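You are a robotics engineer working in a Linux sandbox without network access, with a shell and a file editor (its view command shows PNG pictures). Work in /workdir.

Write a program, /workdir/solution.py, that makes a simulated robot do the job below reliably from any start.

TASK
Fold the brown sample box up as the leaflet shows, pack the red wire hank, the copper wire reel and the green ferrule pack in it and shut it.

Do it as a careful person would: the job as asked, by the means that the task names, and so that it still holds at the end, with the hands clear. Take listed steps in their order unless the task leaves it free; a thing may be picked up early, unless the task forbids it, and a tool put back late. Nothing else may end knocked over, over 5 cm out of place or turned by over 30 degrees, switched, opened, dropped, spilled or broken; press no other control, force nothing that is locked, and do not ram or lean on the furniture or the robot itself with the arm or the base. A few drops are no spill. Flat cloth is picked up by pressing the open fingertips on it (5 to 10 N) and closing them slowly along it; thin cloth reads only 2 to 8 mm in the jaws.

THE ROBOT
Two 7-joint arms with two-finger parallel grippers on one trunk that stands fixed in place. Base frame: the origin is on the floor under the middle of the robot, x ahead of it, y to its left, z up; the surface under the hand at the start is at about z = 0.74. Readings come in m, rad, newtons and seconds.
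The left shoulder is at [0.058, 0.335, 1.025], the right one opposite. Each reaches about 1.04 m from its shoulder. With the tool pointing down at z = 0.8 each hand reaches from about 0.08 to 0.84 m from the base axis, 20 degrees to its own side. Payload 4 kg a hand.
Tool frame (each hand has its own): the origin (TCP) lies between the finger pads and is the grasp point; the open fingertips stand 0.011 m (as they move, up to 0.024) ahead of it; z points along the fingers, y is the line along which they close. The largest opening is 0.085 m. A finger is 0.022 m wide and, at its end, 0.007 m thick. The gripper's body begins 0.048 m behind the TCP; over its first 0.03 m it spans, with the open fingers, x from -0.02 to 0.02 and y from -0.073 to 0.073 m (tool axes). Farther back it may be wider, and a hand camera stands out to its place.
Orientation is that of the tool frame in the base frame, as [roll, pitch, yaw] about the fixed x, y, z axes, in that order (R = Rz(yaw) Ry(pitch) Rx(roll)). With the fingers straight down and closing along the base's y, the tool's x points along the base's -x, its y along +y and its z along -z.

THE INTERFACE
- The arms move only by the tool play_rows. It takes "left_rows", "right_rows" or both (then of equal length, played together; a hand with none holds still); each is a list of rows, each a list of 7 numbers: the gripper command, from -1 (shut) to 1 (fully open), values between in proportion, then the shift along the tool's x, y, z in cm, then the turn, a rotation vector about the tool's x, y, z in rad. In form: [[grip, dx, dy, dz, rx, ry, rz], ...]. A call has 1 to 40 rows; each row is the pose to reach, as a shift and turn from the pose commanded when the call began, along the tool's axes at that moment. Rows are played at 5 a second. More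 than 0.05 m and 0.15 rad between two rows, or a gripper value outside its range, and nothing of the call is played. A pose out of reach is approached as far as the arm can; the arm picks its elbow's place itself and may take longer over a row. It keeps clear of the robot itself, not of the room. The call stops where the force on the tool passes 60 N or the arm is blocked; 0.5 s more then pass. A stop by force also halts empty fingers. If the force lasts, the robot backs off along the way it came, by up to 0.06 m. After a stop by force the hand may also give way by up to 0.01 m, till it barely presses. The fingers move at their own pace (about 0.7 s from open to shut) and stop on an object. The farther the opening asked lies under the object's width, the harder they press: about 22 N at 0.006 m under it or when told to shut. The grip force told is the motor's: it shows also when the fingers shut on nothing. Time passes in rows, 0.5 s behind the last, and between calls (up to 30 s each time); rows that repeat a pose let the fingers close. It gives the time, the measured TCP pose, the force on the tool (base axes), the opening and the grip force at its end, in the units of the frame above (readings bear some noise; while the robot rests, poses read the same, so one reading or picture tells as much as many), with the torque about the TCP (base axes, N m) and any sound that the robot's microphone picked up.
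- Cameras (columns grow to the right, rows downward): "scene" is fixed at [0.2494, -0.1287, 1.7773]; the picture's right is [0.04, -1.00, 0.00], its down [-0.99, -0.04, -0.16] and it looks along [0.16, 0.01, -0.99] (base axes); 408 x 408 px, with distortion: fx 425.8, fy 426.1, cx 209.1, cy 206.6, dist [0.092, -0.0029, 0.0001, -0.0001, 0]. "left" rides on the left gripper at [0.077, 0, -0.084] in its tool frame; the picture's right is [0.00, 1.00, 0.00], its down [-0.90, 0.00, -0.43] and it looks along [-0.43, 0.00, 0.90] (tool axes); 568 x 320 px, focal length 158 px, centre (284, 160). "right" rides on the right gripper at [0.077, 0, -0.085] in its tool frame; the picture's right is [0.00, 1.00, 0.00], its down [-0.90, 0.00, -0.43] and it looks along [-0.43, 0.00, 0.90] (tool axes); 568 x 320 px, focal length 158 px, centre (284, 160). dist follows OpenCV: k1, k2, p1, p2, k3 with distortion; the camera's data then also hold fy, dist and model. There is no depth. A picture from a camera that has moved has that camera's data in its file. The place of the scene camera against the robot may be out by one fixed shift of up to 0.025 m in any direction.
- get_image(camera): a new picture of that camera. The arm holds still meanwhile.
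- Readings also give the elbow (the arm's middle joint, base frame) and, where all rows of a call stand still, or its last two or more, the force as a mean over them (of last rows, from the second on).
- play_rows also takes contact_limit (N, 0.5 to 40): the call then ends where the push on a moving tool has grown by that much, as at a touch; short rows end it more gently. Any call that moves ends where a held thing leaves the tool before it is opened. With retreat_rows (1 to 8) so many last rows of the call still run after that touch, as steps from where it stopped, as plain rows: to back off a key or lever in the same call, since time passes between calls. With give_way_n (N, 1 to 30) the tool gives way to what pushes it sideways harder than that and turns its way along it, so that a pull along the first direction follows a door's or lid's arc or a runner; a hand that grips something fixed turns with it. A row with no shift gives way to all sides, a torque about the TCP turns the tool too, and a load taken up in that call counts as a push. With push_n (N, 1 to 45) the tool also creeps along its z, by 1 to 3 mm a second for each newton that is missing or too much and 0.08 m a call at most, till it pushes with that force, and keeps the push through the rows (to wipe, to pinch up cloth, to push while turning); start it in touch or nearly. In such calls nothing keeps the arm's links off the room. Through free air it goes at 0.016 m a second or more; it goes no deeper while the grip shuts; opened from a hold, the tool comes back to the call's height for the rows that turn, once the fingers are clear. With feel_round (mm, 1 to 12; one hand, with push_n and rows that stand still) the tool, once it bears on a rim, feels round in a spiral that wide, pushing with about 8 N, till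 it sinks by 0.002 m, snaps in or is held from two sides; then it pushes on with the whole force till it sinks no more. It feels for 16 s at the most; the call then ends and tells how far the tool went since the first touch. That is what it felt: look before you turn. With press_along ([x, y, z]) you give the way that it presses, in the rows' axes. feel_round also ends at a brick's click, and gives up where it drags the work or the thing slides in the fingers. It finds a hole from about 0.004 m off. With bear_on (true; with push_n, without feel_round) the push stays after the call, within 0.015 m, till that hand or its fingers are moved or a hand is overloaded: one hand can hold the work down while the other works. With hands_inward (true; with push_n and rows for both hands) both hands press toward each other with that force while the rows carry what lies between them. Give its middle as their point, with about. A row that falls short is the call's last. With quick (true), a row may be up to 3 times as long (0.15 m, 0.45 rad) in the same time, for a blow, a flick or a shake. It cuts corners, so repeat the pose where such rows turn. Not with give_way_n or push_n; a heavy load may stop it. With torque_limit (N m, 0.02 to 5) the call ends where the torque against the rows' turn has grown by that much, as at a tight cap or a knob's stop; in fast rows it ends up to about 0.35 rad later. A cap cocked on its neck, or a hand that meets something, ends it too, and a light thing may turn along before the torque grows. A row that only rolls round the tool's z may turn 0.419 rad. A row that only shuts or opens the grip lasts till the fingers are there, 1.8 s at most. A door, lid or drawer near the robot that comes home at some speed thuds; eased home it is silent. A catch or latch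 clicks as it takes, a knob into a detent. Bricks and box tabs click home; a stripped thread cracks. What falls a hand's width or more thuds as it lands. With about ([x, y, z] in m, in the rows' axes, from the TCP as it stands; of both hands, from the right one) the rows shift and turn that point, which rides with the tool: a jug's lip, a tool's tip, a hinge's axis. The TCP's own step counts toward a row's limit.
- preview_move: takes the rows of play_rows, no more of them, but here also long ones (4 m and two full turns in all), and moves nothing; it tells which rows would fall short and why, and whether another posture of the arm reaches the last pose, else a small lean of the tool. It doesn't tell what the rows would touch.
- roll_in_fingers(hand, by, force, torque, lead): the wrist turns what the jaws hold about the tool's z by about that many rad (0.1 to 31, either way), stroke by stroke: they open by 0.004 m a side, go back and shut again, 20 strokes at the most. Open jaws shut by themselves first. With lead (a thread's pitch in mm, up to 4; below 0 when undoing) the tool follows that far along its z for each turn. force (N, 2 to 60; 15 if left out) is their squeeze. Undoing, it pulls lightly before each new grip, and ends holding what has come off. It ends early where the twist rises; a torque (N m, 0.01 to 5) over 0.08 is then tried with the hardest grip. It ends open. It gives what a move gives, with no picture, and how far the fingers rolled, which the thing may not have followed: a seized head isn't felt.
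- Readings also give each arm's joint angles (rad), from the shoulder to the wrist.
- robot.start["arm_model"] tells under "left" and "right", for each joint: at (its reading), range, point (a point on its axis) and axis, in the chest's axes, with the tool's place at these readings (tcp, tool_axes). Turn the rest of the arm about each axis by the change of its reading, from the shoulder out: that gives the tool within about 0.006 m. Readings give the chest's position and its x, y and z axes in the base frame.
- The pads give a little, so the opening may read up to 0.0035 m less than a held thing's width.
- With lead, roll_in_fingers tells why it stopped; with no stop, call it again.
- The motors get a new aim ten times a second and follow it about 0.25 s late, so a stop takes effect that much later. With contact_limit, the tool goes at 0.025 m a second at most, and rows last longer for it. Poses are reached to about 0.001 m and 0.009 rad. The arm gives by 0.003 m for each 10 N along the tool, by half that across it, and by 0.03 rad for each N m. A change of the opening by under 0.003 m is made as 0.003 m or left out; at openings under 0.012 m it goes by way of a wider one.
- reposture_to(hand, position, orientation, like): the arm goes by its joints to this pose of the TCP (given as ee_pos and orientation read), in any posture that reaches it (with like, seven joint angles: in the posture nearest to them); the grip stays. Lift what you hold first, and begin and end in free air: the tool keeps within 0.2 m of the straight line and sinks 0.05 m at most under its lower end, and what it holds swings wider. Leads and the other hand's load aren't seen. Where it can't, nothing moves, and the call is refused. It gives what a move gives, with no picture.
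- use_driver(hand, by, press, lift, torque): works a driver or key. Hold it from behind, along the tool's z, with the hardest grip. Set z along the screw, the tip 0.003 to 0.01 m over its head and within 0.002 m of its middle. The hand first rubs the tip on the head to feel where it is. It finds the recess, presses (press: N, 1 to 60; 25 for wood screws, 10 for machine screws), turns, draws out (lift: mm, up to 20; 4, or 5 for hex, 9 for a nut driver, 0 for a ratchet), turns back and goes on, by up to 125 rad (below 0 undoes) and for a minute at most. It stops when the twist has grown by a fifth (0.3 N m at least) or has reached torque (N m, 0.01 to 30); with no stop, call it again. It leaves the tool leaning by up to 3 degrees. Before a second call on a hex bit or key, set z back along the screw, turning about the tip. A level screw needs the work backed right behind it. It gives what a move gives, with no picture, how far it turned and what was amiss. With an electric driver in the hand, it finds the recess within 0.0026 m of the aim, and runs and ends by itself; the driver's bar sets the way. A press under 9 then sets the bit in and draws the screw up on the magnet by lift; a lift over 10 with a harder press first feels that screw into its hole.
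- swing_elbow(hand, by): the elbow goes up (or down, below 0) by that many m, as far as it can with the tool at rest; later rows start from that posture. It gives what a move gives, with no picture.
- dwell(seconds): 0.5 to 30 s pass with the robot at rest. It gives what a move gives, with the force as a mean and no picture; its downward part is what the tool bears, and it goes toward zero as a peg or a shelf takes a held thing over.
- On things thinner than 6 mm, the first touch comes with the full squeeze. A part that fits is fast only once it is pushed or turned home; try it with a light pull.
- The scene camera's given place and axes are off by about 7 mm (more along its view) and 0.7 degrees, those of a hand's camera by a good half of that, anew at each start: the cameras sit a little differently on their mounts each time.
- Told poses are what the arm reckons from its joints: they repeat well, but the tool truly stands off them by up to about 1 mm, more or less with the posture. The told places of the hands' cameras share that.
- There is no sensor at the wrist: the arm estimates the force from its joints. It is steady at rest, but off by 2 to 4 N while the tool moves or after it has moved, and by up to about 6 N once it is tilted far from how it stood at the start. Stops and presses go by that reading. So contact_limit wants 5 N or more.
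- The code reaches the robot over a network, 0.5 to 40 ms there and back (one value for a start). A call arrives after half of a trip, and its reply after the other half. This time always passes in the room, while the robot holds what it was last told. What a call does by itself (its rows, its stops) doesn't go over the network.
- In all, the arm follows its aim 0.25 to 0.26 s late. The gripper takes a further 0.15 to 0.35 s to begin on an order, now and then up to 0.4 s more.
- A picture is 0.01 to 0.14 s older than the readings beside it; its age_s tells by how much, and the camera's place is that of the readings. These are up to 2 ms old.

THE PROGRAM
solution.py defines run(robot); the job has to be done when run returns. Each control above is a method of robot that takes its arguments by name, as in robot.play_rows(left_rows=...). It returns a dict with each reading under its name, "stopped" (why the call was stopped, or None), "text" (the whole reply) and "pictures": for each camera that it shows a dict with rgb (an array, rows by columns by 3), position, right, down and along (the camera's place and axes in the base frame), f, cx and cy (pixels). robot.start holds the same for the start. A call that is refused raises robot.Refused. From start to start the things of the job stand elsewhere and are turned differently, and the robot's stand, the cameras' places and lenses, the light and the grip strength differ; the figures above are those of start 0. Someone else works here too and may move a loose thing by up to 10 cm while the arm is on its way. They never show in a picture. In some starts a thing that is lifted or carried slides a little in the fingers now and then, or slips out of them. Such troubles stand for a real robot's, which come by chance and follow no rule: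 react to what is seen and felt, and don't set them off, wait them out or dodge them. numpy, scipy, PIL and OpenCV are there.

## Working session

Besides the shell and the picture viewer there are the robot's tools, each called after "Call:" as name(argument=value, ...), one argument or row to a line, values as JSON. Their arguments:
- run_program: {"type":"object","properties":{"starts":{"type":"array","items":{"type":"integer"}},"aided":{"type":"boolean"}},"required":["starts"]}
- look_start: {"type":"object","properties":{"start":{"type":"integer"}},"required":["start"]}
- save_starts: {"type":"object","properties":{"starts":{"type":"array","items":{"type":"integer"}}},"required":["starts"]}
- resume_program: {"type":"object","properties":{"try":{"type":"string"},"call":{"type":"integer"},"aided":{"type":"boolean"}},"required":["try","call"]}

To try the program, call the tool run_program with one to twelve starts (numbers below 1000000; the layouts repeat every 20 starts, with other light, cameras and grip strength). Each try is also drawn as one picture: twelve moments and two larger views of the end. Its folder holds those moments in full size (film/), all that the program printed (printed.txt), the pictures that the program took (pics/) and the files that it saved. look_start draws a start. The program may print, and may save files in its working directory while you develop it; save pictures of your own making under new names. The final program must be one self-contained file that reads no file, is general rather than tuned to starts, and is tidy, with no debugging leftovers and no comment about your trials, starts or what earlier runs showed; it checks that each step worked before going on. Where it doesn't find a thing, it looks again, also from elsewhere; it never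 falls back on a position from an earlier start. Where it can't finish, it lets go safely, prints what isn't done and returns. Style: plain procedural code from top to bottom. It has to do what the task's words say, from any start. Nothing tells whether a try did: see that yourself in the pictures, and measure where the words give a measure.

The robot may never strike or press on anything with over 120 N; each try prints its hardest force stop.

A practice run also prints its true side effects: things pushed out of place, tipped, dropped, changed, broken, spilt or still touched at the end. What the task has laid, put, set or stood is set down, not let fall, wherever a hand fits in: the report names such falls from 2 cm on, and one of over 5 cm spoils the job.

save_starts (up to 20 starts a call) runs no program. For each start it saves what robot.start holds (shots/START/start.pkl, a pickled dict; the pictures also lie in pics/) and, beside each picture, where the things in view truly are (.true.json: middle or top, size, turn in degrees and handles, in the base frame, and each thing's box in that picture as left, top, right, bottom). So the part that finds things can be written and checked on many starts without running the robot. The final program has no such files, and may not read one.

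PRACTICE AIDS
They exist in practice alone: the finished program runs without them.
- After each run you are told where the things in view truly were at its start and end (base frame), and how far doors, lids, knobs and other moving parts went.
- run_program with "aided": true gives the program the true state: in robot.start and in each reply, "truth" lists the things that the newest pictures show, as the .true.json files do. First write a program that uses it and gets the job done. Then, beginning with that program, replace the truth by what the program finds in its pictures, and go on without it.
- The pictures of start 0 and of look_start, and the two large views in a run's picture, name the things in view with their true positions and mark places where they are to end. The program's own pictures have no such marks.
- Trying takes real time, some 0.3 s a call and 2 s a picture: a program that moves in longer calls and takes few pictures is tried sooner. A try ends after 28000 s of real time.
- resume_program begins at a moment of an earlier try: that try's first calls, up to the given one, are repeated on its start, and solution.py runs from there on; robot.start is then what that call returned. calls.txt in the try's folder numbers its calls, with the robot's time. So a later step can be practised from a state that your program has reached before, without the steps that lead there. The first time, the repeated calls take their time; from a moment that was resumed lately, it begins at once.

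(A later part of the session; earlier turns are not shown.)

Call:
run_program(
  starts=[62,63,64,65,66,67,68,69,70,71],
  aided=true,
)

```text
start 62: the program ran to its end; ended at 1718 s after 966 calls; force stops 0; side effects: none; picture: runs/058_start62/film.png
truly, at the start (base frame, m): brown sample box middle [0.397, -0.123, 0.741], turned 167.0 degrees; red wire hank middle [0.341, 0.248, 0.749], turned -125.0 degrees; brown sample box inside top [0.396, -0.125, 0.743], turned 167.0 degrees; copper wire reel middle [0.562, 0.245, 0.75], turned -82.0 degrees; green ferrule pack middle [0.432, 0.335, 0.75], turned 104.0 degrees; brown sample box front wall middle [0.422, -0.013, 0.741], turned to -0.0 degrees (shut 90.0, open 0.0); brown sample box left front ear middle [0.527, -0.038, 0.741], turned to -0.0 degrees (shut 90.0, open 0.0); brown sample box left side middle [0.502, -0.147, 0.741], turned to -0.0 degrees (shut 90.0, open 0.0); brown sample box wall top middle [0.428, 0.016, 0.741], turned to -0.0 degrees (shut 90.0, open 0.0); brown sample box inner wall middle [0.435, 0.045, 0.741], turned to -0.0 degrees (shut 90.0, open 0.0); brown sample box right front ear middle [0.316, 0.011, 0.741], turned to -0.0 degrees (shut 90.0, open 0.0); brown sample box right side middle [0.291, -0.099, 0.741], turned to -0.0 degrees (shut 90.0, open 0.0); brown sample box back wall middle [0.371, -0.234, 0.741], turned to -0.0 degrees (shut 90.0, open 0.0); brown sample box left back ear middle [0.477, -0.257, 0.741], turned to 0.0 degrees (shut 90.0, open 0.0); leaflet middle [0.767, -0.045, 0.873], turned -90.0 degrees; brown sample box right back ear middle [0.266, -0.209, 0.741], turned to 0.0 degrees (shut 90.0, open 0.0)
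truly, at the end (base frame, m): brown sample box middle [0.393, 0.069, 0.741], turned 160.0 degrees; red wire hank middle [0.379, 0.027, 0.762], turned -20.0 degrees; brown sample box inside top [0.392, 0.068, 0.743], turned 160.0 degrees; copper wire reel middle [0.376, 0.023, 0.792], turned 161.0 degrees; green ferrule pack middle [0.376, 0.29, 0.75], turned 70.0 degrees; brown sample box wall top middle [0.422, 0.148, 0.795], turned to 89.5 degrees (shut 90.0, open 0.0); brown sample box right side middle [0.317, 0.097, 0.768], turned to 91.0 degrees (shut 90.0, open 0.0); brown sample box lid flap middle [0.299, -0.187, 0.869], turned to 67.6 degrees (shut 90.0, open 0.0); brown sample box inner wall middle [0.421, 0.144, 0.768], turned to 89.7 degrees (shut 90.0, open 0.0); brown sample box right back ear middle [0.316, 0.01, 0.767], turned to 92.6 degrees (shut 90.0, open 0.0); brown sample box front wall middle [0.423, 0.151, 0.768], turned to 89.5 degrees (shut 90.0, open 0.0); brown sample box right lid wing middle [0.254, -0.09, 0.827], turned to 94.2 degrees (shut 90.0, open 0.0); brown sample box left lid wing middle [0.396, -0.141, 0.827], turned to 95.2 degrees (shut 90.0, open 0.0); brown sample box left side middle [0.47, 0.041, 0.768], turned to 89.2 degrees (shut 90.0, open 0.0); brown sample box lid middle [0.323, -0.122, 0.808], turned to -1.5 degrees (shut 90.0, open 0.0); brown sample box left back ear middle [0.414, -0.027, 0.768], turned to 90.9 degrees (shut 90.0, open 0.0)
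truly, parts that move: brown sample box front wall turns from 90 (shut) to 0 (open) degrees: -0 at the start, -0.2 to 91 on the way, 89.5 at the end; brown sample box left front ear turns from 90 (shut) to 0 (open) degrees: -0 at the start, -68.9 to 158.9 on the way, 89.6 at the end; brown sample box left side turns from 90 (shut) to 0 (open) degrees: -0 at the start, -0 to 158 on the way, 89.2 at the end; brown sample box wall top turns from 90 (shut) to 0 (open) degrees: -0 at the start, -0 to 96 on the way, 89.5 at the end; brown sample box inner wall turns from 90 (shut) to 0 (open) degrees: -0 at the start, -0 to 109.2 on the way, 89.7 at the end; brown sample box right front ear turns from 90 (shut) to 0 (open) degrees: -0 at the start, -59.9 to 155.9 on the way, 89.6 at the end; brown sample box right side turns from 90 (shut) to 0 (open) degrees: -0 at the start, -0 to 155.3 on the way, 91 at the end; brown sample box back wall turns from 90 (shut) to 0 (open) degrees: -0 at the start, -0.1 to 84.1 on the way, 30.4 at the end

start 63: the program ran to its end; ended at 1590 s after 905 calls; force stops 0; side effects: pb reel was dropped, not set down; copper wire reel was let fall 7 cm into its place; picture: runs/058_start63/film.png
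truly, at the start (base frame, m): brown sample box middle [0.509, -0.19, 0.741], turned 179.0 degrees; red wire hank middle [0.525, 0.155, 0.749], turned -123.0 degrees; brown sample box inside top [0.509, -0.192, 0.743], turned 179.0 degrees; copper wire reel middle [0.319, -0.114, 0.75], turned -10.0 degrees; green ferrule pack middle [0.376, 0.202, 0.75], turned -142.0 degrees; brown sample box inner wall middle [0.51, -0.018, 0.741], turned to -0.0 degrees (shut 90.0, open 0.0); brown sample box wall top middle [0.51, -0.047, 0.741], turned to -0.0 degrees (shut 90.0, open 0.0); brown sample box right back ear middle [0.4, -0.302, 0.741], turned to 0.0 degrees (shut 90.0, open 0.0); brown sample box back wall middle [0.508, -0.303, 0.741], turned to -0.0 degrees (shut 90.0, open 0.0); brown sample box front wall middle [0.51, -0.077, 0.741], turned to -0.0 degrees (shut 90.0, open 0.0); brown sample box right lid wing middle [0.409, -0.414, 0.741], turned to 0.0 degrees (shut 90.0, open 0.0); brown sample box lid middle [0.507, -0.411, 0.741], turned to 0.0 degrees (shut 90.0, open 0.0); brown sample box right side middle [0.4, -0.189, 0.741], turned to -0.0 degrees (shut 90.0, open 0.0); brown sample box left front ear middle [0.618, -0.079, 0.741], turned to -0.0 degrees (shut 90.0, open 0.0); brown sample box left back ear middle [0.616, -0.304, 0.741], turned to 0.0 degrees (shut 90.0, open 0.0); brown sample box right front ear middle [0.402, -0.077, 0.741], turned to -0.0 degrees (shut 90.0, open 0.0)
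truly, at the end (base frame, m): brown sample box middle [0.436, -0.064, 0.741], turned -180.0 degrees; red wire hank middle [0.438, -0.111, 0.752], turned -179.0 degrees; brown sample box inside top [0.436, -0.066, 0.743], turned -180.0 degrees; copper wire reel middle [0.429, -0.014, 0.753], turned -87.0 degrees; green ferrule pack middle [0.349, 0.133, 0.75], turned 90.0 degrees; brown sample box wall top middle [0.436, 0.019, 0.795], turned to 89.8 degrees (shut 90.0, open 0.0); brown sample box right side middle [0.355, -0.065, 0.768], turned to 90.4 degrees (shut 90.0, open 0.0); brown sample box lid flap middle [0.437, -0.342, 0.863], turned to 65.3 degrees (shut 90.0, open 0.0); brown sample box right back ear middle [0.384, -0.147, 0.768], turned to 91.9 degrees (shut 90.0, open 0.0); brown sample box inner wall middle [0.436, 0.015, 0.768], turned to 89.4 degrees (shut 90.0, open 0.0); brown sample box front wall middle [0.436, 0.022, 0.768], turned to 89.5 degrees (shut 90.0, open 0.0); brown sample box left lid wing middle [0.512, -0.264, 0.824], turned to 95.1 degrees (shut 90.0, open 0.0); brown sample box right lid wing middle [0.361, -0.264, 0.824], turned to 94.8 degrees (shut 90.0, open 0.0); brown sample box left side middle [0.518, -0.064, 0.768], turned to 89.2 degrees (shut 90.0, open 0.0); brown sample box left back ear middle [0.489, -0.147, 0.768], turned to 91.5 degrees (shut 90.0, open 0.0); brown sample box lid middle [0.437, -0.27, 0.804], turned to -1.4 degrees (shut 90.0, open 0.0)
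truly, parts that move: brown sample box inner wall turns from 90 (shut) to 0 (open) degrees: -0 at the start, -0 to 107 on the way, 89.4 at the end; brown sample box wall top turns from 90 (shut) to 0 (open) degrees: -0 at the start, -0 to 97.2 on the way, 89.8 at the end; brown sample box right back ear turns from 90 (shut) to 0 (open) degrees: 0 at the start, -65.7 to 156.5 on the way, 91.9 at the end; brown sample box back wall turns from 90 (shut) to 0 (open) degrees: -0 at the start, -0.1 to 84.4 on the way, 28.4 at the end; brown sample box front wall turns from 90 (shut) to 0 (open) degrees: -0 at the start, -0.2 to 91 on the way, 89.5 at the end; brown sample box right lid wing turns from 90 (shut) to 0 (open) degrees: 0 at the start, 0 to 160 on the way, 94.8 at the end; brown sample box lid turns from 90 (shut) to 0 (open) degrees: 0 at the start, -1.4 to 0.2 on the way, -1.4 at the end; brown sample box right side turns from 90 (shut) to 0 (open) degrees: -0 at the start, -0 to 157 on the way, 90.4 at the end

start 64: the program ran to its end; ended at 1615 s after 903 calls; force stops 0; side effects: pb reel was dropped, not set down; copper wire reel was let fall 6 cm into its place; picture: runs/058_start64/film.png
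truly, at the start (base frame, m): brown sample box middle [0.45, -0.236, 0.741], turned 176.0 degrees; red wire hank middle [0.601, 0.062, 0.749], turned 7.0 degrees; brown sample box inside top [0.45, -0.237, 0.743], turned 176.0 degrees; copper wire reel middle [0.476, 0.065, 0.75], turned 85.0 degrees; green ferrule pack middle [0.355, 0.107, 0.75], turned 133.0 degrees; brown sample box back wall middle [0.441, -0.349, 0.741], turned to -0.0 degrees (shut 90.0, open 0.0); brown sample box left back ear middle [0.549, -0.356, 0.741], turned to 0.0 degrees (shut 90.0, open 0.0); brown sample box right back ear middle [0.334, -0.34, 0.741], turned to 0.0 degrees (shut 90.0, open 0.0); brown sample box left side middle [0.558, -0.244, 0.741], turned to -0.0 degrees (shut 90.0, open 0.0); brown sample box right side middle [0.342, -0.227, 0.741], turned to -0.0 degrees (shut 90.0, open 0.0); brown sample box inner wall middle [0.463, -0.063, 0.741], turned to -0.0 degrees (shut 90.0, open 0.0); brown sample box lid middle [0.433, -0.456, 0.741], turned to 0.0 degrees (shut 90.0, open 0.0); brown sample box left lid wing middle [0.53, -0.467, 0.741], turned to 0.0 degrees (shut 90.0, open 0.0); brown sample box front wall middle [0.458, -0.123, 0.741], turned to -0.0 degrees (shut 90.0, open 0.0); brown sample box right lid wing middle [0.336, -0.452, 0.741], turned to 0.0 degrees (shut 90.0, open 0.0); brown sample box wall top middle [0.461, -0.093, 0.741], turned to -0.0 degrees (shut 90.0, open 0.0)
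truly, at the end (base frame, m): brown sample box middle [0.431, -0.068, 0.741], turned -179.0 degrees; red wire hank middle [0.435, -0.111, 0.752], turned 1.0 degrees; brown sample box inside top [0.432, -0.069, 0.743], turned -179.0 degrees; copper wire reel middle [0.382, -0.036, 0.753], turned 80.0 degrees; green ferrule pack middle [0.425, 0.131, 0.76], turned 92.0 degrees; brown sample box lid flap middle [0.436, -0.333, 0.878], turned to 67.1 degrees (shut 90.0, open 0.0); brown sample box wall top middle [0.43, 0.016, 0.795], turned to 89.3 degrees (shut 90.0, open 0.0); brown sample box right side middle [0.35, -0.069, 0.768], turned to 90.9 degrees (shut 90.0, open 0.0); brown sample box inner wall middle [0.43, 0.012, 0.768], turned to 89.9 degrees (shut 90.0, open 0.0); brown sample box right back ear middle [0.381, -0.15, 0.768], turned to 93.0 degrees (shut 90.0, open 0.0); brown sample box front wall middle [0.43, 0.019, 0.768], turned to 89.5 degrees (shut 90.0, open 0.0); brown sample box right lid wing middle [0.36, -0.261, 0.833], turned to 94.1 degrees (shut 90.0, open 0.0); brown sample box left lid wing middle [0.51, -0.259, 0.833], turned to 96.7 degrees (shut 90.0, open 0.0); brown sample box lid middle [0.435, -0.268, 0.814], turned to -1.1 degrees (shut 90.0, open 0.0); brown sample box left side middle [0.513, -0.066, 0.768], turned to 90.1 degrees (shut 90.0, open 0.0); brown sample box left back ear middle [0.485, -0.15, 0.768], turned to 90.4 degrees (shut 90.0, open 0.0)
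truly, parts that move: brown sample box back wall turns from 90 (shut) to 0 (open) degrees: -0 at the start, -0.1 to 84.6 on the way, 33.1 at the end; brown sample box left back ear turns from 90 (shut) to 0 (open) degrees: 0 at the start, -68.4 to 154 on the way, 90.4 at the end; brown sample box right back ear turns from 90 (shut) to 0 (open) degrees: 0 at the start, -68.9 to 158.2 on the way, 93 at the end; brown sample box left side turns from 90 (shut) to 0 (open) degrees: -0 at the start, -0 to 157.9 on the way, 90.1 at the end; brown sample box right side turns from 90 (shut) to 0 (open) degrees: -0 at the start, -0 to 158 on the way, 90.9 at the end; brown sample box inner wall turns from 90 (shut) to 0 (open) degrees: -0 at the start, -0 to 108.6 on the way, 89.9 at the end; brown sample box lid turns from 90 (shut) to 0 (open) degrees: 0 at the start, -1.3 to 0.2 on the way, -1.1 at the end; brown sample box left lid wing turns from 90 (shut) to 0 (open) degrees: 0 at the start, 0 to 162.9 on the way, 96.7 at the end

start 65: the program ran to its end; ended at 1703 s after 901 calls; force stops 0; side effects: pb ferrules was dropped, not set down; green ferrule pack was let fall 6 cm into its place; picture: runs/058_start65/film.png
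truly, at the start (base frame, m): brown sample box middle [0.535, -0.186, 0.741], turned 149.0 degrees; red wire hank middle [0.616, 0.131, 0.749], turned -68.0 degrees; brown sample box inside top [0.535, -0.188, 0.743], turned 149.0 degrees; copper wire reel middle [0.328, 0.193, 0.75], turned 59.0 degrees; green ferrule pack middle [0.366, -0.049, 0.75], turned -63.0 degrees; brown sample box back wall middle [0.477, -0.283, 0.741], turned to -0.0 degrees (shut 90.0, open 0.0); brown sample box right side middle [0.443, -0.131, 0.741], turned to -0.0 degrees (shut 90.0, open 0.0); brown sample box right back ear middle [0.385, -0.227, 0.741], turned to 0.0 degrees (shut 90.0, open 0.0); brown sample box left side middle [0.628, -0.242, 0.741], turned to -0.0 degrees (shut 90.0, open 0.0); brown sample box left back ear middle [0.57, -0.338, 0.741], turned to 0.0 degrees (shut 90.0, open 0.0); brown sample box front wall middle [0.594, -0.089, 0.741], turned to -0.0 degrees (shut 90.0, open 0.0); brown sample box lid middle [0.422, -0.376, 0.741], turned to 0.0 degrees (shut 90.0, open 0.0); brown sample box right front ear middle [0.501, -0.034, 0.741], turned to -0.0 degrees (shut 90.0, open 0.0); brown sample box wall top middle [0.609, -0.063, 0.741], turned to -0.0 degrees (shut 90.0, open 0.0); brown sample box left front ear middle [0.686, -0.145, 0.741], turned to -0.0 degrees (shut 90.0, open 0.0); brown sample box right lid wing middle [0.336, -0.329, 0.741], turned to 0.0 degrees (shut 90.0, open 0.0)
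truly, at the end (base frame, m): brown sample box middle [0.445, -0.065, 0.741], turned 178.0 degrees; red wire hank middle [0.449, -0.132, 0.762], turned 8.0 degrees; brown sample box inside top [0.445, -0.067, 0.743], turned 178.0 degrees; copper wire reel middle [0.403, -0.103, 0.753], turned 146.0 degrees; green ferrule pack middle [0.427, -0.027, 0.753], turned -10.0 degrees; brown sample box wall top middle [0.448, 0.019, 0.795], turned to 88.6 degrees (shut 90.0, open 0.0); brown sample box right side middle [0.363, -0.062, 0.768], turned to 90.1 degrees (shut 90.0, open 0.0); brown sample box lid flap middle [0.435, -0.343, 0.86], turned to 67.0 degrees (shut 90.0, open 0.0); brown sample box inner wall middle [0.447, 0.015, 0.769], turned to 90.6 degrees (shut 90.0, open 0.0); brown sample box right back ear middle [0.389, -0.149, 0.768], turned to 85.1 degrees (shut 90.0, open 0.0); brown sample box front wall middle [0.448, 0.022, 0.768], turned to 89.5 degrees (shut 90.0, open 0.0); brown sample box left side middle [0.526, -0.068, 0.768], turned to 89.1 degrees (shut 90.0, open 0.0); brown sample box left lid wing middle [0.512, -0.268, 0.822], turned to 95.8 degrees (shut 90.0, open 0.0); brown sample box right lid wing middle [0.362, -0.263, 0.822], turned to 94.3 degrees (shut 90.0, open 0.0); brown sample box left back ear middle [0.494, -0.149, 0.768], turned to 91.0 degrees (shut 90.0, open 0.0); brown sample box back wall middle [0.441, -0.175, 0.754], turned to 28.0 degrees (shut 90.0, open 0.0)
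truly, parts that move: brown sample box back wall turns from 90 (shut) to 0 (open) degrees: -0 at the start, -0.1 to 84.6 on the way, 28 at the end; brown sample box right side turns from 90 (shut) to 0 (open) degrees: -0 at the start, -0 to 156.2 on the way, 90.1 at the end; brown sample box right back ear turns from 90 (shut) to 0 (open) degrees: 0 at the start, -63.2 to 157.9 on the way, 85.1 at the end; brown sample box left side turns from 90 (shut) to 0 (open) degrees: -0 at the start, -0 to 157.8 on the way, 89.1 at the end; brown sample box left back ear turns from 90 (shut) to 0 (open) degrees: 0 at the start, -68.2 to 155.1 on the way, 91 at the end; brown sample box front wall turns from 90 (shut) to 0 (open) degrees: -0 at the start, -0.1 to 91 on the way, 89.5 at the end; brown sample box lid turns from 90 (shut) to 0 (open) degrees: 0 at the start, -1.8 to 0.2 on the way, -1.8 at the end; brown sample box right front ear turns from 90 (shut) to 0 (open) degrees: -0 at the start, -63.2 to 155.5 on the way, 89.6 at the end

start 66: the program ran to its end; ended at 1425 s after 756 calls; force stops 0; side effects: green ferrule pack was let fall 4 cm into its place; picture: runs/058_start66/film.png
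truly, at the start (base frame, m): brown sample box middle [0.389, -0.13, 0.741], turned 166.0 degrees; red wire hank middle [0.436, 0.182, 0.749], turned 72.0 degrees; brown sample box inside top [0.389, -0.132, 0.743], turned 166.0 degrees; copper wire reel middle [0.633, 0.008, 0.75], turned 76.0 degrees; green ferrule pack middle [0.314, 0.123, 0.75], turned 12.0 degrees; brown sample box left back ear middle [0.467, -0.265, 0.741], turned to 0.0 degrees (shut 90.0, open 0.0); leaflet middle [0.721, -0.267, 0.873], turned -76.0 degrees; brown sample box left side middle [0.494, -0.156, 0.741], turned to -0.0 degrees (shut 90.0, open 0.0); brown sample box back wall middle [0.362, -0.24, 0.741], turned to -0.0 degrees (shut 90.0, open 0.0); brown sample box left lid wing middle [0.43, -0.372, 0.741], turned to 0.0 degrees (shut 90.0, open 0.0); brown sample box inner wall middle [0.431, 0.038, 0.741], turned to -0.0 degrees (shut 90.0, open 0.0); brown sample box lid middle [0.336, -0.345, 0.741], turned to 0.0 degrees (shut 90.0, open 0.0); brown sample box wall top middle [0.423, 0.009, 0.741], turned to -0.0 degrees (shut 90.0, open 0.0); brown sample box left front ear middle [0.521, -0.047, 0.741], turned to -0.0 degrees (shut 90.0, open 0.0); brown sample box right back ear middle [0.257, -0.213, 0.741], turned to 0.0 degrees (shut 90.0, open 0.0); brown sample box front wall middle [0.416, -0.02, 0.741], turned to -0.0 degrees (shut 90.0, open 0.0)
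truly, at the end (base frame, m): brown sample box middle [0.413, 0.0, 0.741], turned 178.0 degrees; red wire hank middle [0.442, -0.005, 0.752], turned 168.0 degrees; brown sample box inside top [0.413, -0.001, 0.743], turned 178.0 degrees; copper wire reel middle [0.379, 0.033, 0.753], turned 159.0 degrees; green ferrule pack middle [0.419, -0.071, 0.765], turned 44.0 degrees; brown sample box lid flap middle [0.404, -0.294, 0.828], turned to 67.2 degrees (shut 90.0, open 0.0); brown sample box right lid wing middle [0.331, -0.209, 0.803], turned to 92.7 degrees (shut 90.0, open 0.0); brown sample box left lid wing middle [0.482, -0.214, 0.803], turned to 94.5 degrees (shut 90.0, open 0.0); brown sample box lid middle [0.407, -0.214, 0.782], turned to -1.8 degrees (shut 90.0, open 0.0); brown sample box wall top middle [0.416, 0.084, 0.795], turned to 88.8 degrees (shut 90.0, open 0.0); brown sample box right side middle [0.331, 0.003, 0.768], turned to 89.6 degrees (shut 90.0, open 0.0); brown sample box right back ear middle [0.358, -0.079, 0.768], turned to 93.4 degrees (shut 90.0, open 0.0); brown sample box inner wall middle [0.415, 0.08, 0.768], turned to 90.4 degrees (shut 90.0, open 0.0); brown sample box front wall middle [0.416, 0.087, 0.768], turned to 89.5 degrees (shut 90.0, open 0.0); brown sample box back wall middle [0.41, -0.111, 0.75], turned to 18.8 degrees (shut 90.0, open 0.0); brown sample box left back ear middle [0.463, -0.085, 0.768], turned to 88.8 degrees (shut 90.0, open 0.0)
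truly, parts that move: brown sample box left back ear turns from 90 (shut) to 0 (open) degrees: 0 at the start, -33.5 to 156.4 on the way, 88.8 at the end; brown sample box left side turns from 90 (shut) to 0 (open) degrees: -0 at the start, -0 to 148.3 on the way, 89.3 at the end; brown sample box back wall turns from 90 (shut) to 0 (open) degrees: -0 at the start, -0.1 to 83.7 on the way, 18.8 at the end; brown sample box left lid wing turns from 90 (shut) to 0 (open) degrees: 0 at the start, 0 to 159.4 on the way, 94.5 at the end; brown sample box inner wall turns from 90 (shut) to 0 (open) degrees: -0 at the start, -0 to 109.2 on the way, 90.4 at the end; brown sample box lid turns from 90 (shut) to 0 (open) degrees: 0 at the start, -1.9 to 0.2 on the way, -1.8 at the end; brown sample box wall top turns from 90 (shut) to 0 (open) degrees: -0 at the start, -0 to 94.6 on the way, 88.8 at the end; brown sample box left front ear turns from 90 (shut) to 0 (open) degrees: -0 at the start, -33.6 to 157.7 on the way, 89.6 at the end

start 67: the program ran to its end; ended at 1202 s after 671 calls; force stops 0; side effects: pb ferrules was dropped, not set down; pb reel was dropped, not set down; red wire hank was let fall 3 cm into its place; copper wire reel was let fall 5 cm into its place; green ferrule pack was let fall 5 cm into its place; picture: runs/058_start67/film.png
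truly, at the start (base frame, m): brown sample box middle [0.479, -0.018, 0.741], turned 171.0 degrees; red wire hank middle [0.74, 0.173, 0.749], turned 18.0 degrees; brown sample box inside top [0.478, -0.02, 0.743], turned 171.0 degrees; copper wire reel middle [0.456, 0.357, 0.75], turned -61.0 degrees; green ferrule pack middle [0.437, 0.241, 0.75], turned 76.0 degrees; brown sample box right side middle [0.372, -0.002, 0.741], turned to -0.0 degrees (shut 90.0, open 0.0); brown sample box right back ear middle [0.355, -0.113, 0.741], turned to 0.0 degrees (shut 90.0, open 0.0); brown sample box back wall middle [0.462, -0.13, 0.741], turned to -0.0 degrees (shut 90.0, open 0.0); brown sample box right front ear middle [0.389, 0.109, 0.741], turned to -0.0 degrees (shut 90.0, open 0.0); brown sample box right lid wing middle [0.349, -0.226, 0.741], turned to 0.0 degrees (shut 90.0, open 0.0); brown sample box front wall middle [0.495, 0.094, 0.741], turned to -0.0 degrees (shut 90.0, open 0.0); brown sample box inner wall middle [0.504, 0.153, 0.741], turned to -0.0 degrees (shut 90.0, open 0.0); brown sample box lid middle [0.446, -0.237, 0.741], turned to 0.0 degrees (shut 90.0, open 0.0); brown sample box wall top middle [0.5, 0.124, 0.741], turned to -0.0 degrees (shut 90.0, open 0.0); brown sample box left side middle [0.586, -0.034, 0.741], turned to -0.0 degrees (shut 90.0, open 0.0); brown sample box left back ear middle [0.569, -0.145, 0.741], turned to 0.0 degrees (shut 90.0, open 0.0)
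truly, at the end (base frame, m): brown sample box middle [0.531, -0.058, 0.741], turned 178.0 degrees; red wire hank middle [0.528, -0.104, 0.752], turned -4.0 degrees; brown sample box inside top [0.531, -0.059, 0.743], turned 178.0 degrees; copper wire reel middle [0.491, -0.008, 0.753], turned 61.0 degrees; green ferrule pack middle [0.548, -0.001, 0.765], turned 173.0 degrees; brown sample box wall top middle [0.534, 0.026, 0.795], turned to 89.0 degrees (shut 90.0, open 0.0); brown sample box right side middle [0.451, -0.055, 0.768], turned to 91.4 degrees (shut 90.0, open 0.0); brown sample box lid flap middle [0.523, -0.333, 0.865], turned to 66.8 degrees (shut 90.0, open 0.0); brown sample box inner wall middle [0.534, 0.022, 0.768], turned to 90.3 degrees (shut 90.0, open 0.0); brown sample box right back ear middle [0.477, -0.138, 0.767], turned to 93.2 degrees (shut 90.0, open 0.0); brown sample box front wall middle [0.534, 0.029, 0.768], turned to 89.5 degrees (shut 90.0, open 0.0); brown sample box left lid wing middle [0.602, -0.259, 0.825], turned to 91.3 degrees (shut 90.0, open 0.0); brown sample box right lid wing middle [0.45, -0.254, 0.825], turned to 93.4 degrees (shut 90.0, open 0.0); brown sample box left side middle [0.613, -0.06, 0.768], turned to 89.1 degrees (shut 90.0, open 0.0); brown sample box left back ear middle [0.581, -0.142, 0.768], turned to 91.6 degrees (shut 90.0, open 0.0); brown sample box lid middle [0.525, -0.263, 0.805], turned to -1.5 degrees (shut 90.0, open 0.0)
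truly, parts that move: brown sample box right side turns from 90 (shut) to 0 (open) degrees: -0 at the start, -0 to 156 on the way, 91.4 at the end; brown sample box right back ear turns from 90 (shut) to 0 (open) degrees: 0 at the start, -62.4 to 158 on the way, 93.2 at the end; brown sample box back wall turns from 90 (shut) to 0 (open) degrees: -0 at the start, -0.1 to 84.6 on the way, 29.2 at the end; brown sample box right front ear turns from 90 (shut) to 0 (open) degrees: -0 at the start, -62.5 to 156.4 on the way, 89.6 at the end; brown sample box right lid wing turns from 90 (shut) to 0 (open) degrees: 0 at the start, 0 to 157.6 on the way, 93.4 at the end; brown sample box front wall turns from 90 (shut) to 0 (open) degrees: -0 at the start, -0.1 to 90.9 on the way, 89.5 at the end; brown sample box inner wall turns from 90 (shut) to 0 (open) degrees: -0 at the start, -0 to 106.1 on the way, 90.3 at the end; brown sample box lid turns from 90 (shut) to 0 (open) degrees: 0 at the start, -1.5 to 0.2 on the way, -1.5 at the end

start 68: the program ran to its end; ended at 1213 s after 678 calls; force stops 0; side effects: pb ferrules was dropped, not set down; green ferrule pack was let fall 5 cm into its place; picture: runs/058_start68/film.png
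truly, at the start (base frame, m): brown sample box middle [0.485, -0.161, 0.741], turned -171.0 degrees; red wire hank middle [0.555, 0.08, 0.749], turned 102.0 degrees; brown sample box inside top [0.485, -0.163, 0.743], turned -171.0 degrees; copper wire reel middle [0.572, 0.196, 0.75], turned 42.0 degrees; green ferrule pack middle [0.439, 0.112, 0.75], turned -161.0 degrees; brown sample box back wall middle [0.503, -0.273, 0.741], turned to -0.0 degrees (shut 90.0, open 0.0); brown sample box inner wall middle [0.458, 0.009, 0.741], turned to -0.0 degrees (shut 90.0, open 0.0); brown sample box right back ear middle [0.396, -0.29, 0.741], turned to 0.0 degrees (shut 90.0, open 0.0); brown sample box left back ear middle [0.61, -0.255, 0.741], turned to 0.0 degrees (shut 90.0, open 0.0); brown sample box right side middle [0.378, -0.179, 0.741], turned to -0.0 degrees (shut 90.0, open 0.0); brown sample box wall top middle [0.462, -0.02, 0.741], turned to -0.0 degrees (shut 90.0, open 0.0); brown sample box left side middle [0.592, -0.144, 0.741], turned to -0.0 degrees (shut 90.0, open 0.0); brown sample box lid middle [0.52, -0.38, 0.741], turned to 0.0 degrees (shut 90.0, open 0.0); brown sample box left front ear middle [0.574, -0.033, 0.741], turned to -0.0 degrees (shut 90.0, open 0.0); brown sample box front wall middle [0.467, -0.05, 0.741], turned to -0.0 degrees (shut 90.0, open 0.0); brown sample box right lid wing middle [0.425, -0.399, 0.741], turned to 0.0 degrees (shut 90.0, open 0.0)
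truly, at the end (base frame, m): brown sample box middle [0.435, -0.06, 0.741], turned -178.0 degrees; red wire hank middle [0.439, -0.107, 0.752], turned -177.0 degrees; brown sample box inside top [0.435, -0.061, 0.743], turned -178.0 degrees; copper wire reel middle [0.401, -0.044, 0.753], turned 111.0 degrees; green ferrule pack middle [0.456, -0.11, 0.771], turned 177.0 degrees; brown sample box wall top middle [0.432, 0.024, 0.795], turned to 89.4 degrees (shut 90.0, open 0.0); brown sample box right side middle [0.354, -0.062, 0.768], turned to 89.6 degrees (shut 90.0, open 0.0); brown sample box lid flap middle [0.445, -0.337, 0.862], turned to 67.0 degrees (shut 90.0, open 0.0); brown sample box right back ear middle [0.386, -0.143, 0.768], turned to 93.7 degrees (shut 90.0, open 0.0); brown sample box inner wall middle [0.432, 0.02, 0.768], turned to 89.8 degrees (shut 90.0, open 0.0); brown sample box front wall middle [0.432, 0.027, 0.768], turned to 89.5 degrees (shut 90.0, open 0.0); brown sample box left lid wing middle [0.518, -0.257, 0.823], turned to 93.8 degrees (shut 90.0, open 0.0); brown sample box right lid wing middle [0.367, -0.262, 0.823], turned to 94.9 degrees (shut 90.0, open 0.0); brown sample box left side middle [0.517, -0.057, 0.768], turned to 89.1 degrees (shut 90.0, open 0.0); brown sample box left back ear middle [0.491, -0.14, 0.768], turned to 91.0 degrees (shut 90.0, open 0.0); brown sample box lid middle [0.442, -0.266, 0.803], turned to -1.6 degrees (shut 90.0, open 0.0)
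truly, parts that move: brown sample box back wall turns from 90 (shut) to 0 (open) degrees: -0 at the start, -0.1 to 84 on the way, 28.4 at the end; brown sample box inner wall turns from 90 (shut) to 0 (open) degrees: -0 at the start, -0 to 109.2 on the way, 89.8 at the end; brown sample box right back ear turns from 90 (shut) to 0 (open) degrees: 0 at the start, -60.3 to 159.6 on the way, 93.7 at the end; brown sample box left back ear turns from 90 (shut) to 0 (open) degrees: 0 at the start, -66.5 to 155.5 on the way, 91 at the end; brown sample box right side turns from 90 (shut) to 0 (open) degrees: -0 at the start, -0 to 155.4 on the way, 89.6 at the end; brown sample box wall top turns from 90 (shut) to 0 (open) degrees: -0 at the start, -0 to 97.2 on the way, 89.4 at the end; brown sample box left side turns from 90 (shut) to 0 (open) degrees: -0 at the start, -0 to 157.4 on the way, 89.1 at the end; brown sample box lid turns from 90 (shut) to 0 (open) degrees: 0 at the start, -1.6 to 0.2 on the way, -1.6 at the end

start 69: the program ran to its end; ended at 1521 s after 845 calls; force stops 0; side effects: none; picture: runs/058_start69/film.png
truly, at the start (base frame, m): brown sample box middle [0.425, -0.169, 0.741], turned -158.0 degrees; red wire hank middle [0.664, 0.033, 0.749], turned -90.0 degrees; brown sample box inside top [0.425, -0.171, 0.743], turned -158.0 degrees; copper wire reel middle [0.51, 0.098, 0.75], turned 94.0 degrees; green ferrule pack middle [0.389, 0.187, 0.75], turned 75.0 degrees; brown sample box left front ear middle [0.483, -0.024, 0.741], turned to -0.0 degrees (shut 90.0, open 0.0); brown sample box inner wall middle [0.36, -0.009, 0.741], turned to -0.0 degrees (shut 90.0, open 0.0); brown sample box wall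 top middle [0.371, -0.036, 0.741], turned to -0.0 degrees (shut 90.0, open 0.0); brown sample box right side middle [0.324, -0.21, 0.741], turned to -0.0 degrees (shut 90.0, open 0.0); brown sample box back wall middle [0.467, -0.274, 0.741], turned to -0.0 degrees (shut 90.0, open 0.0); brown sample box left side middle [0.525, -0.128, 0.741], turned to -0.0 degrees (shut 90.0, open 0.0); brown sample box front wall middle [0.382, -0.064, 0.741], turned to -0.0 degrees (shut 90.0, open 0.0); brown sample box right back ear middle [0.367, -0.314, 0.741], turned to 0.0 degrees (shut 90.0, open 0.0); brown sample box left back ear middle [0.567, -0.233, 0.741], turned to 0.0 degrees (shut 90.0, open 0.0); brown sample box right front ear middle [0.282, -0.105, 0.741], turned to -0.0 degrees (shut 90.0, open 0.0); brown sample box lid middle [0.508, -0.374, 0.741], turned to 0.0 degrees (shut 90.0, open 0.0)
truly, at the end (base frame, m): brown sample box middle [0.432, -0.073, 0.741], turned -178.0 degrees; red wire hank middle [0.436, -0.117, 0.752], turned 2.0 degrees; brown sample box inside top [0.432, -0.075, 0.743], turned -178.0 degrees; copper wire reel middle [0.403, -0.023, 0.753], turned 148.0 degrees; green ferrule pack middle [0.52, 0.135, 0.75], turned 93.0 degrees; brown sample box wall top middle [0.429, 0.01, 0.795], turned to 88.5 degrees (shut 90.0, open 0.0); brown sample box right side middle [0.35, -0.076, 0.768], turned to 89.7 degrees (shut 90.0, open 0.0); brown sample box lid flap middle [0.441, -0.35, 0.863], turned to 66.2 degrees (shut 90.0, open 0.0); brown sample box right back ear middle [0.382, -0.157, 0.768], turned to 92.8 degrees (shut 90.0, open 0.0); brown sample box inner wall middle [0.429, 0.007, 0.769], turned to 90.7 degrees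 (shut 90.0, open 0.0); brown sample box front wall middle [0.429, 0.014, 0.768], turned to 89.5 degrees (shut 90.0, open 0.0); brown sample box left lid wing middle [0.514, -0.27, 0.824], turned to 94.7 degrees (shut 90.0, open 0.0); brown sample box right lid wing middle [0.363, -0.275, 0.824], turned to 94.0 degrees (shut 90.0, open 0.0); brown sample box left side middle [0.513, -0.07, 0.768], turned to 89.9 degrees (shut 90.0, open 0.0); brown sample box left back ear middle [0.487, -0.157, 0.768], turned to 85.9 degrees (shut 90.0, open 0.0); brown sample box lid middle [0.439, -0.279, 0.804], turned to -1.3 degrees (shut 90.0, open 0.0)
truly, parts that move: brown sample box left front ear turns from 90 (shut) to 0 (open) degrees: -0 at the start, -68.4 to 160.8 on the way, 89.6 at the end; brown sample box inner wall turns from 90 (shut) to 0 (open) degrees: -0 at the start, -0 to 107.9 on the way, 90.7 at the end; brown sample box wall top turns from 90 (shut) to 0 (open) degrees: -0 at the start, -0 to 95.4 on the way, 88.5 at the end; brown sample box right side turns from 90 (shut) to 0 (open) degrees: -0 at the start, -0 to 155.8 on the way, 89.7 at the end; brown sample box back wall turns from 90 (shut) to 0 (open) degrees: -0 at the start, -0.1 to 84.7 on the way, 28.5 at the end; brown sample box left side turns from 90 (shut) to 0 (open) degrees: -0 at the start, -0 to 157.9 on the way, 89.9 at the end; brown sample box front wall turns from 90 (shut) to 0 (open) degrees: -0 at the start, -0.2 to 90.9 on the way, 89.5 at the end; brown sample box right back ear turns from 90 (shut) to 0 (open) degrees: 0 at the start, -61.8 to 158.4 on the way, 92.8 at the end

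start 70: the program ran to its end; ended at 1169 s after 675 calls; force stops 0; side effects: none; picture: runs/058_start70/film.png
truly, at the start (base frame, m): brown sample box middle [0.491, -0.127, 0.741], turned 171.0 degrees; red wire hank middle [0.448, 0.239, 0.749], turned -142.0 degrees; brown sample box inside top [0.491, -0.129, 0.743], turned 171.0 degrees; copper wire reel middle [0.295, 0.158, 0.75], turned 99.0 degrees; green ferrule pack middle [0.304, 0.043, 0.75], turned -4.0 degrees; brown sample box back wall middle [0.473, -0.239, 0.741], turned to -0.0 degrees (shut 90.0, open 0.0); brown sample box left side middle [0.598, -0.144, 0.741], turned to -0.0 degrees (shut 90.0, open 0.0); brown sample box left back ear middle [0.58, -0.255, 0.741], turned to 0.0 degrees (shut 90.0, open 0.0); leaflet middle [0.759, -0.175, 0.873], turned -89.0 degrees; brown sample box right side middle [0.384, -0.11, 0.741], turned to -0.0 degrees (shut 90.0, open 0.0); brown sample box front wall middle [0.509, -0.015, 0.741], turned to -0.0 degrees (shut 90.0, open 0.0); brown sample box right back ear middle [0.367, -0.221, 0.741], turned to 0.0 degrees (shut 90.0, open 0.0); brown sample box left front ear middle [0.616, -0.033, 0.741], turned to -0.0 degrees (shut 90.0, open 0.0); brown sample box wall top middle [0.514, 0.014, 0.741], turned to -0.0 degrees (shut 90.0, open 0.0); brown sample box lid middle [0.456, -0.346, 0.741], turned to 0.0 degrees (shut 90.0, open 0.0); brown sample box left lid wing middle [0.552, -0.365, 0.741], turned to 0.0 degrees (shut 90.0, open 0.0)
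truly, at the end (base frame, m): brown sample box middle [0.435, -0.061, 0.741], turned -180.0 degrees; red wire hank middle [0.436, -0.106, 0.752], turned -180.0 degrees; brown sample box inside top [0.435, -0.062, 0.743], turned -180.0 degrees; copper wire reel middle [0.386, -0.04, 0.753], turned -99.0 degrees; green ferrule pack middle [0.583, 0.185, 0.75], turned -4.0 degrees; brown sample box wall top middle [0.435, 0.023, 0.794], turned to 90.8 degrees (shut 90.0, open 0.0); brown sample box right side middle [0.354, -0.061, 0.768], turned to 90.1 degrees (shut 90.0, open 0.0); brown sample box lid flap middle [0.435, -0.335, 0.865], turned to 67.8 degrees (shut 90.0, open 0.0); brown sample box right back ear middle [0.383, -0.142, 0.768], turned to 92.7 degrees (shut 90.0, open 0.0); brown sample box inner wall middle [0.435, 0.019, 0.768], turned to 88.5 degrees (shut 90.0, open 0.0); brown sample box front wall middle [0.435, 0.026, 0.768], turned to 89.5 degrees (shut 90.0, open 0.0); brown sample box left lid wing middle [0.51, -0.259, 0.825], turned to 96.3 degrees (shut 90.0, open 0.0); brown sample box right lid wing middle [0.36, -0.259, 0.825], turned to 93.8 degrees (shut 90.0, open 0.0); brown sample box left side middle [0.517, -0.06, 0.768], turned to 89.2 degrees (shut 90.0, open 0.0); brown sample box left back ear middle [0.488, -0.143, 0.768], turned to 90.8 degrees (shut 90.0, open 0.0); brown sample box lid middle [0.435, -0.266, 0.805], turned to -1.2 degrees (shut 90.0, open 0.0)
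truly, parts that move: brown sample box back wall turns from 90 (shut) to 0 (open) degrees: -0 at the start, -0.1 to 84.3 on the way, 29 at the end; brown sample box left side turns from 90 (shut) to 0 (open) degrees: -0 at the start, -0 to 157.9 on the way, 89.2 at the end; brown sample box left back ear turns from 90 (shut) to 0 (open) degrees: 0 at the start, -68.6 to 155.4 on the way, 90.8 at the end; brown sample box right side turns from 90 (shut) to 0 (open) degrees: -0 at the start, -0 to 157.7 on the way, 90.1 at the end; brown sample box front wall turns from 90 (shut) to 0 (open) degrees: -0 at the start, -0.1 to 90.8 on the way, 89.5 at the end; brown sample box right back ear turns from 90 (shut) to 0 (open) degrees: 0 at the start, -68 to 158.3 on the way, 92.7 at the end; brown sample box left front ear turns from 90 (shut) to 0 (open) degrees: -0 at the start, -68.6 to 159.1 on the way, 89.6 at the end; brown sample box wall top turns from 90 (shut) to 0 (open) degrees: -0 at the start, -0 to 97.1 on the way, 90.8 at the end

start 71: the program ran to its end; ended at 1170 s after 663 calls; force stops 0; side effects: pb reel was dropped, not set down; copper wire reel was let fall 7 cm into its place; picture: runs/058_start71/film.png
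truly, at the start (base frame, m): brown sample box middle [0.389, -0.127, 0.741], turned -178.0 degrees; red wire hank middle [0.449, 0.201, 0.749], turned -89.0 degrees; brown sample box inside top [0.39, -0.128, 0.743], turned -178.0 degrees; copper wire reel middle [0.38, 0.17, 0.75], turned -171.0 degrees; green ferrule pack middle [0.297, 0.209, 0.75], turned -152.0 degrees; brown sample box left side middle [0.498, -0.123, 0.741], turned to -0.0 degrees (shut 90.0, open 0.0); brown sample box left front ear middle [0.494, -0.011, 0.741], turned to -0.0 degrees (shut 90.0, open 0.0); leaflet middle [0.734, -0.162, 0.873], turned -101.0 degrees; brown sample box left back ear middle [0.501, -0.236, 0.741], turned to 0.0 degrees (shut 90.0, open 0.0); brown sample box front wall middle [0.386, -0.013, 0.741], turned to -0.0 degrees (shut 90.0, open 0.0); brown sample box wall top middle [0.385, 0.016, 0.741], turned to -0.0 degrees (shut 90.0, open 0.0); brown sample box inner wall middle [0.384, 0.046, 0.741], turned to -0.0 degrees (shut 90.0, open 0.0); brown sample box back wall middle [0.393, -0.24, 0.741], turned to -0.0 degrees (shut 90.0, open 0.0); brown sample box right side middle [0.281, -0.13, 0.741], turned to -0.0 degrees (shut 90.0, open 0.0); brown sample box left lid wing middle [0.494, -0.348, 0.741], turned to 0.0 degrees (shut 90.0, open 0.0); brown sample box right front ear middle [0.278, -0.018, 0.741], turned to -0.0 degrees (shut 90.0, open 0.0)
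truly, at the end (base frame, m): brown sample box middle [0.423, -0.062, 0.741], turned 180.0 degrees; red wire hank middle [0.423, -0.109, 0.752], turned 0.0 degrees; brown sample box inside top [0.423, -0.064, 0.743], turned 180.0 degrees; copper wire reel middle [0.386, -0.012, 0.753], turned -171.0 degrees; green ferrule pack middle [0.564, 0.219, 0.75], turned -152.0 degrees; brown sample box wall top middle [0.423, 0.021, 0.795], turned to 89.0 degrees (shut 90.0, open 0.0); brown sample box right side middle [0.341, -0.062, 0.768], turned to 89.8 degrees (shut 90.0, open 0.0); brown sample box lid flap middle [0.422, -0.339, 0.863], turned to 66.5 degrees (shut 90.0, open 0.0); brown sample box right back ear middle [0.37, -0.144, 0.768], turned to 91.4 degrees (shut 90.0, open 0.0); brown sample box inner wall middle [0.423, 0.018, 0.768], turned to 90.2 degrees (shut 90.0, open 0.0); brown sample box front wall middle [0.423, 0.025, 0.768], turned to 89.5 degrees (shut 90.0, open 0.0); brown sample box left lid wing middle [0.497, -0.262, 0.824], turned to 95.2 degrees (shut 90.0, open 0.0); brown sample box right lid wing middle [0.347, -0.261, 0.824], turned to 94.7 degrees (shut 90.0, open 0.0); brown sample box left side middle [0.505, -0.062, 0.768], turned to 89.1 degrees (shut 90.0, open 0.0); brown sample box left back ear middle [0.475, -0.145, 0.768], turned to 91.6 degrees (shut 90.0, open 0.0); brown sample box back wall middle [0.422, -0.172, 0.754], turned to 28.4 degrees (shut 90.0, open 0.0)
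truly, parts that move: brown sample box left side turns from 90 (shut) to 0 (open) degrees: -0 at the start, -0 to 154.3 on the way, 89.1 at the end; brown sample box left front ear turns from 90 (shut) to 0 (open) degrees: -0 at the start, -56 to 158.3 on the way, 89.6 at the end; brown sample box left back ear turns from 90 (shut) to 0 (open) degrees: 0 at the start, -55.9 to 156.8 on the way, 91.6 at the end; brown sample box front wall turns from 90 (shut) to 0 (open) degrees: -0 at the start, -0.1 to 91 on the way, 89.5 at the end; brown sample box wall top turns from 90 (shut) to 0 (open) degrees: -0 at the start, -0 to 97.1 on the way, 89 at the end; brown sample box inner wall turns from 90 (shut) to 0 (open) degrees: -0 at the start, -0 to 108.8 on the way, 90.2 at the end; brown sample box back wall turns from 90 (shut) to 0 (open) degrees: -0 at the start, -0.1 to 84.3 on the way, 28.4 at the end; brown sample box right side turns from 90 (shut) to 0 (open) degrees: -0 at the start, -0 to 155.5 on the way, 89.8 at the end
```

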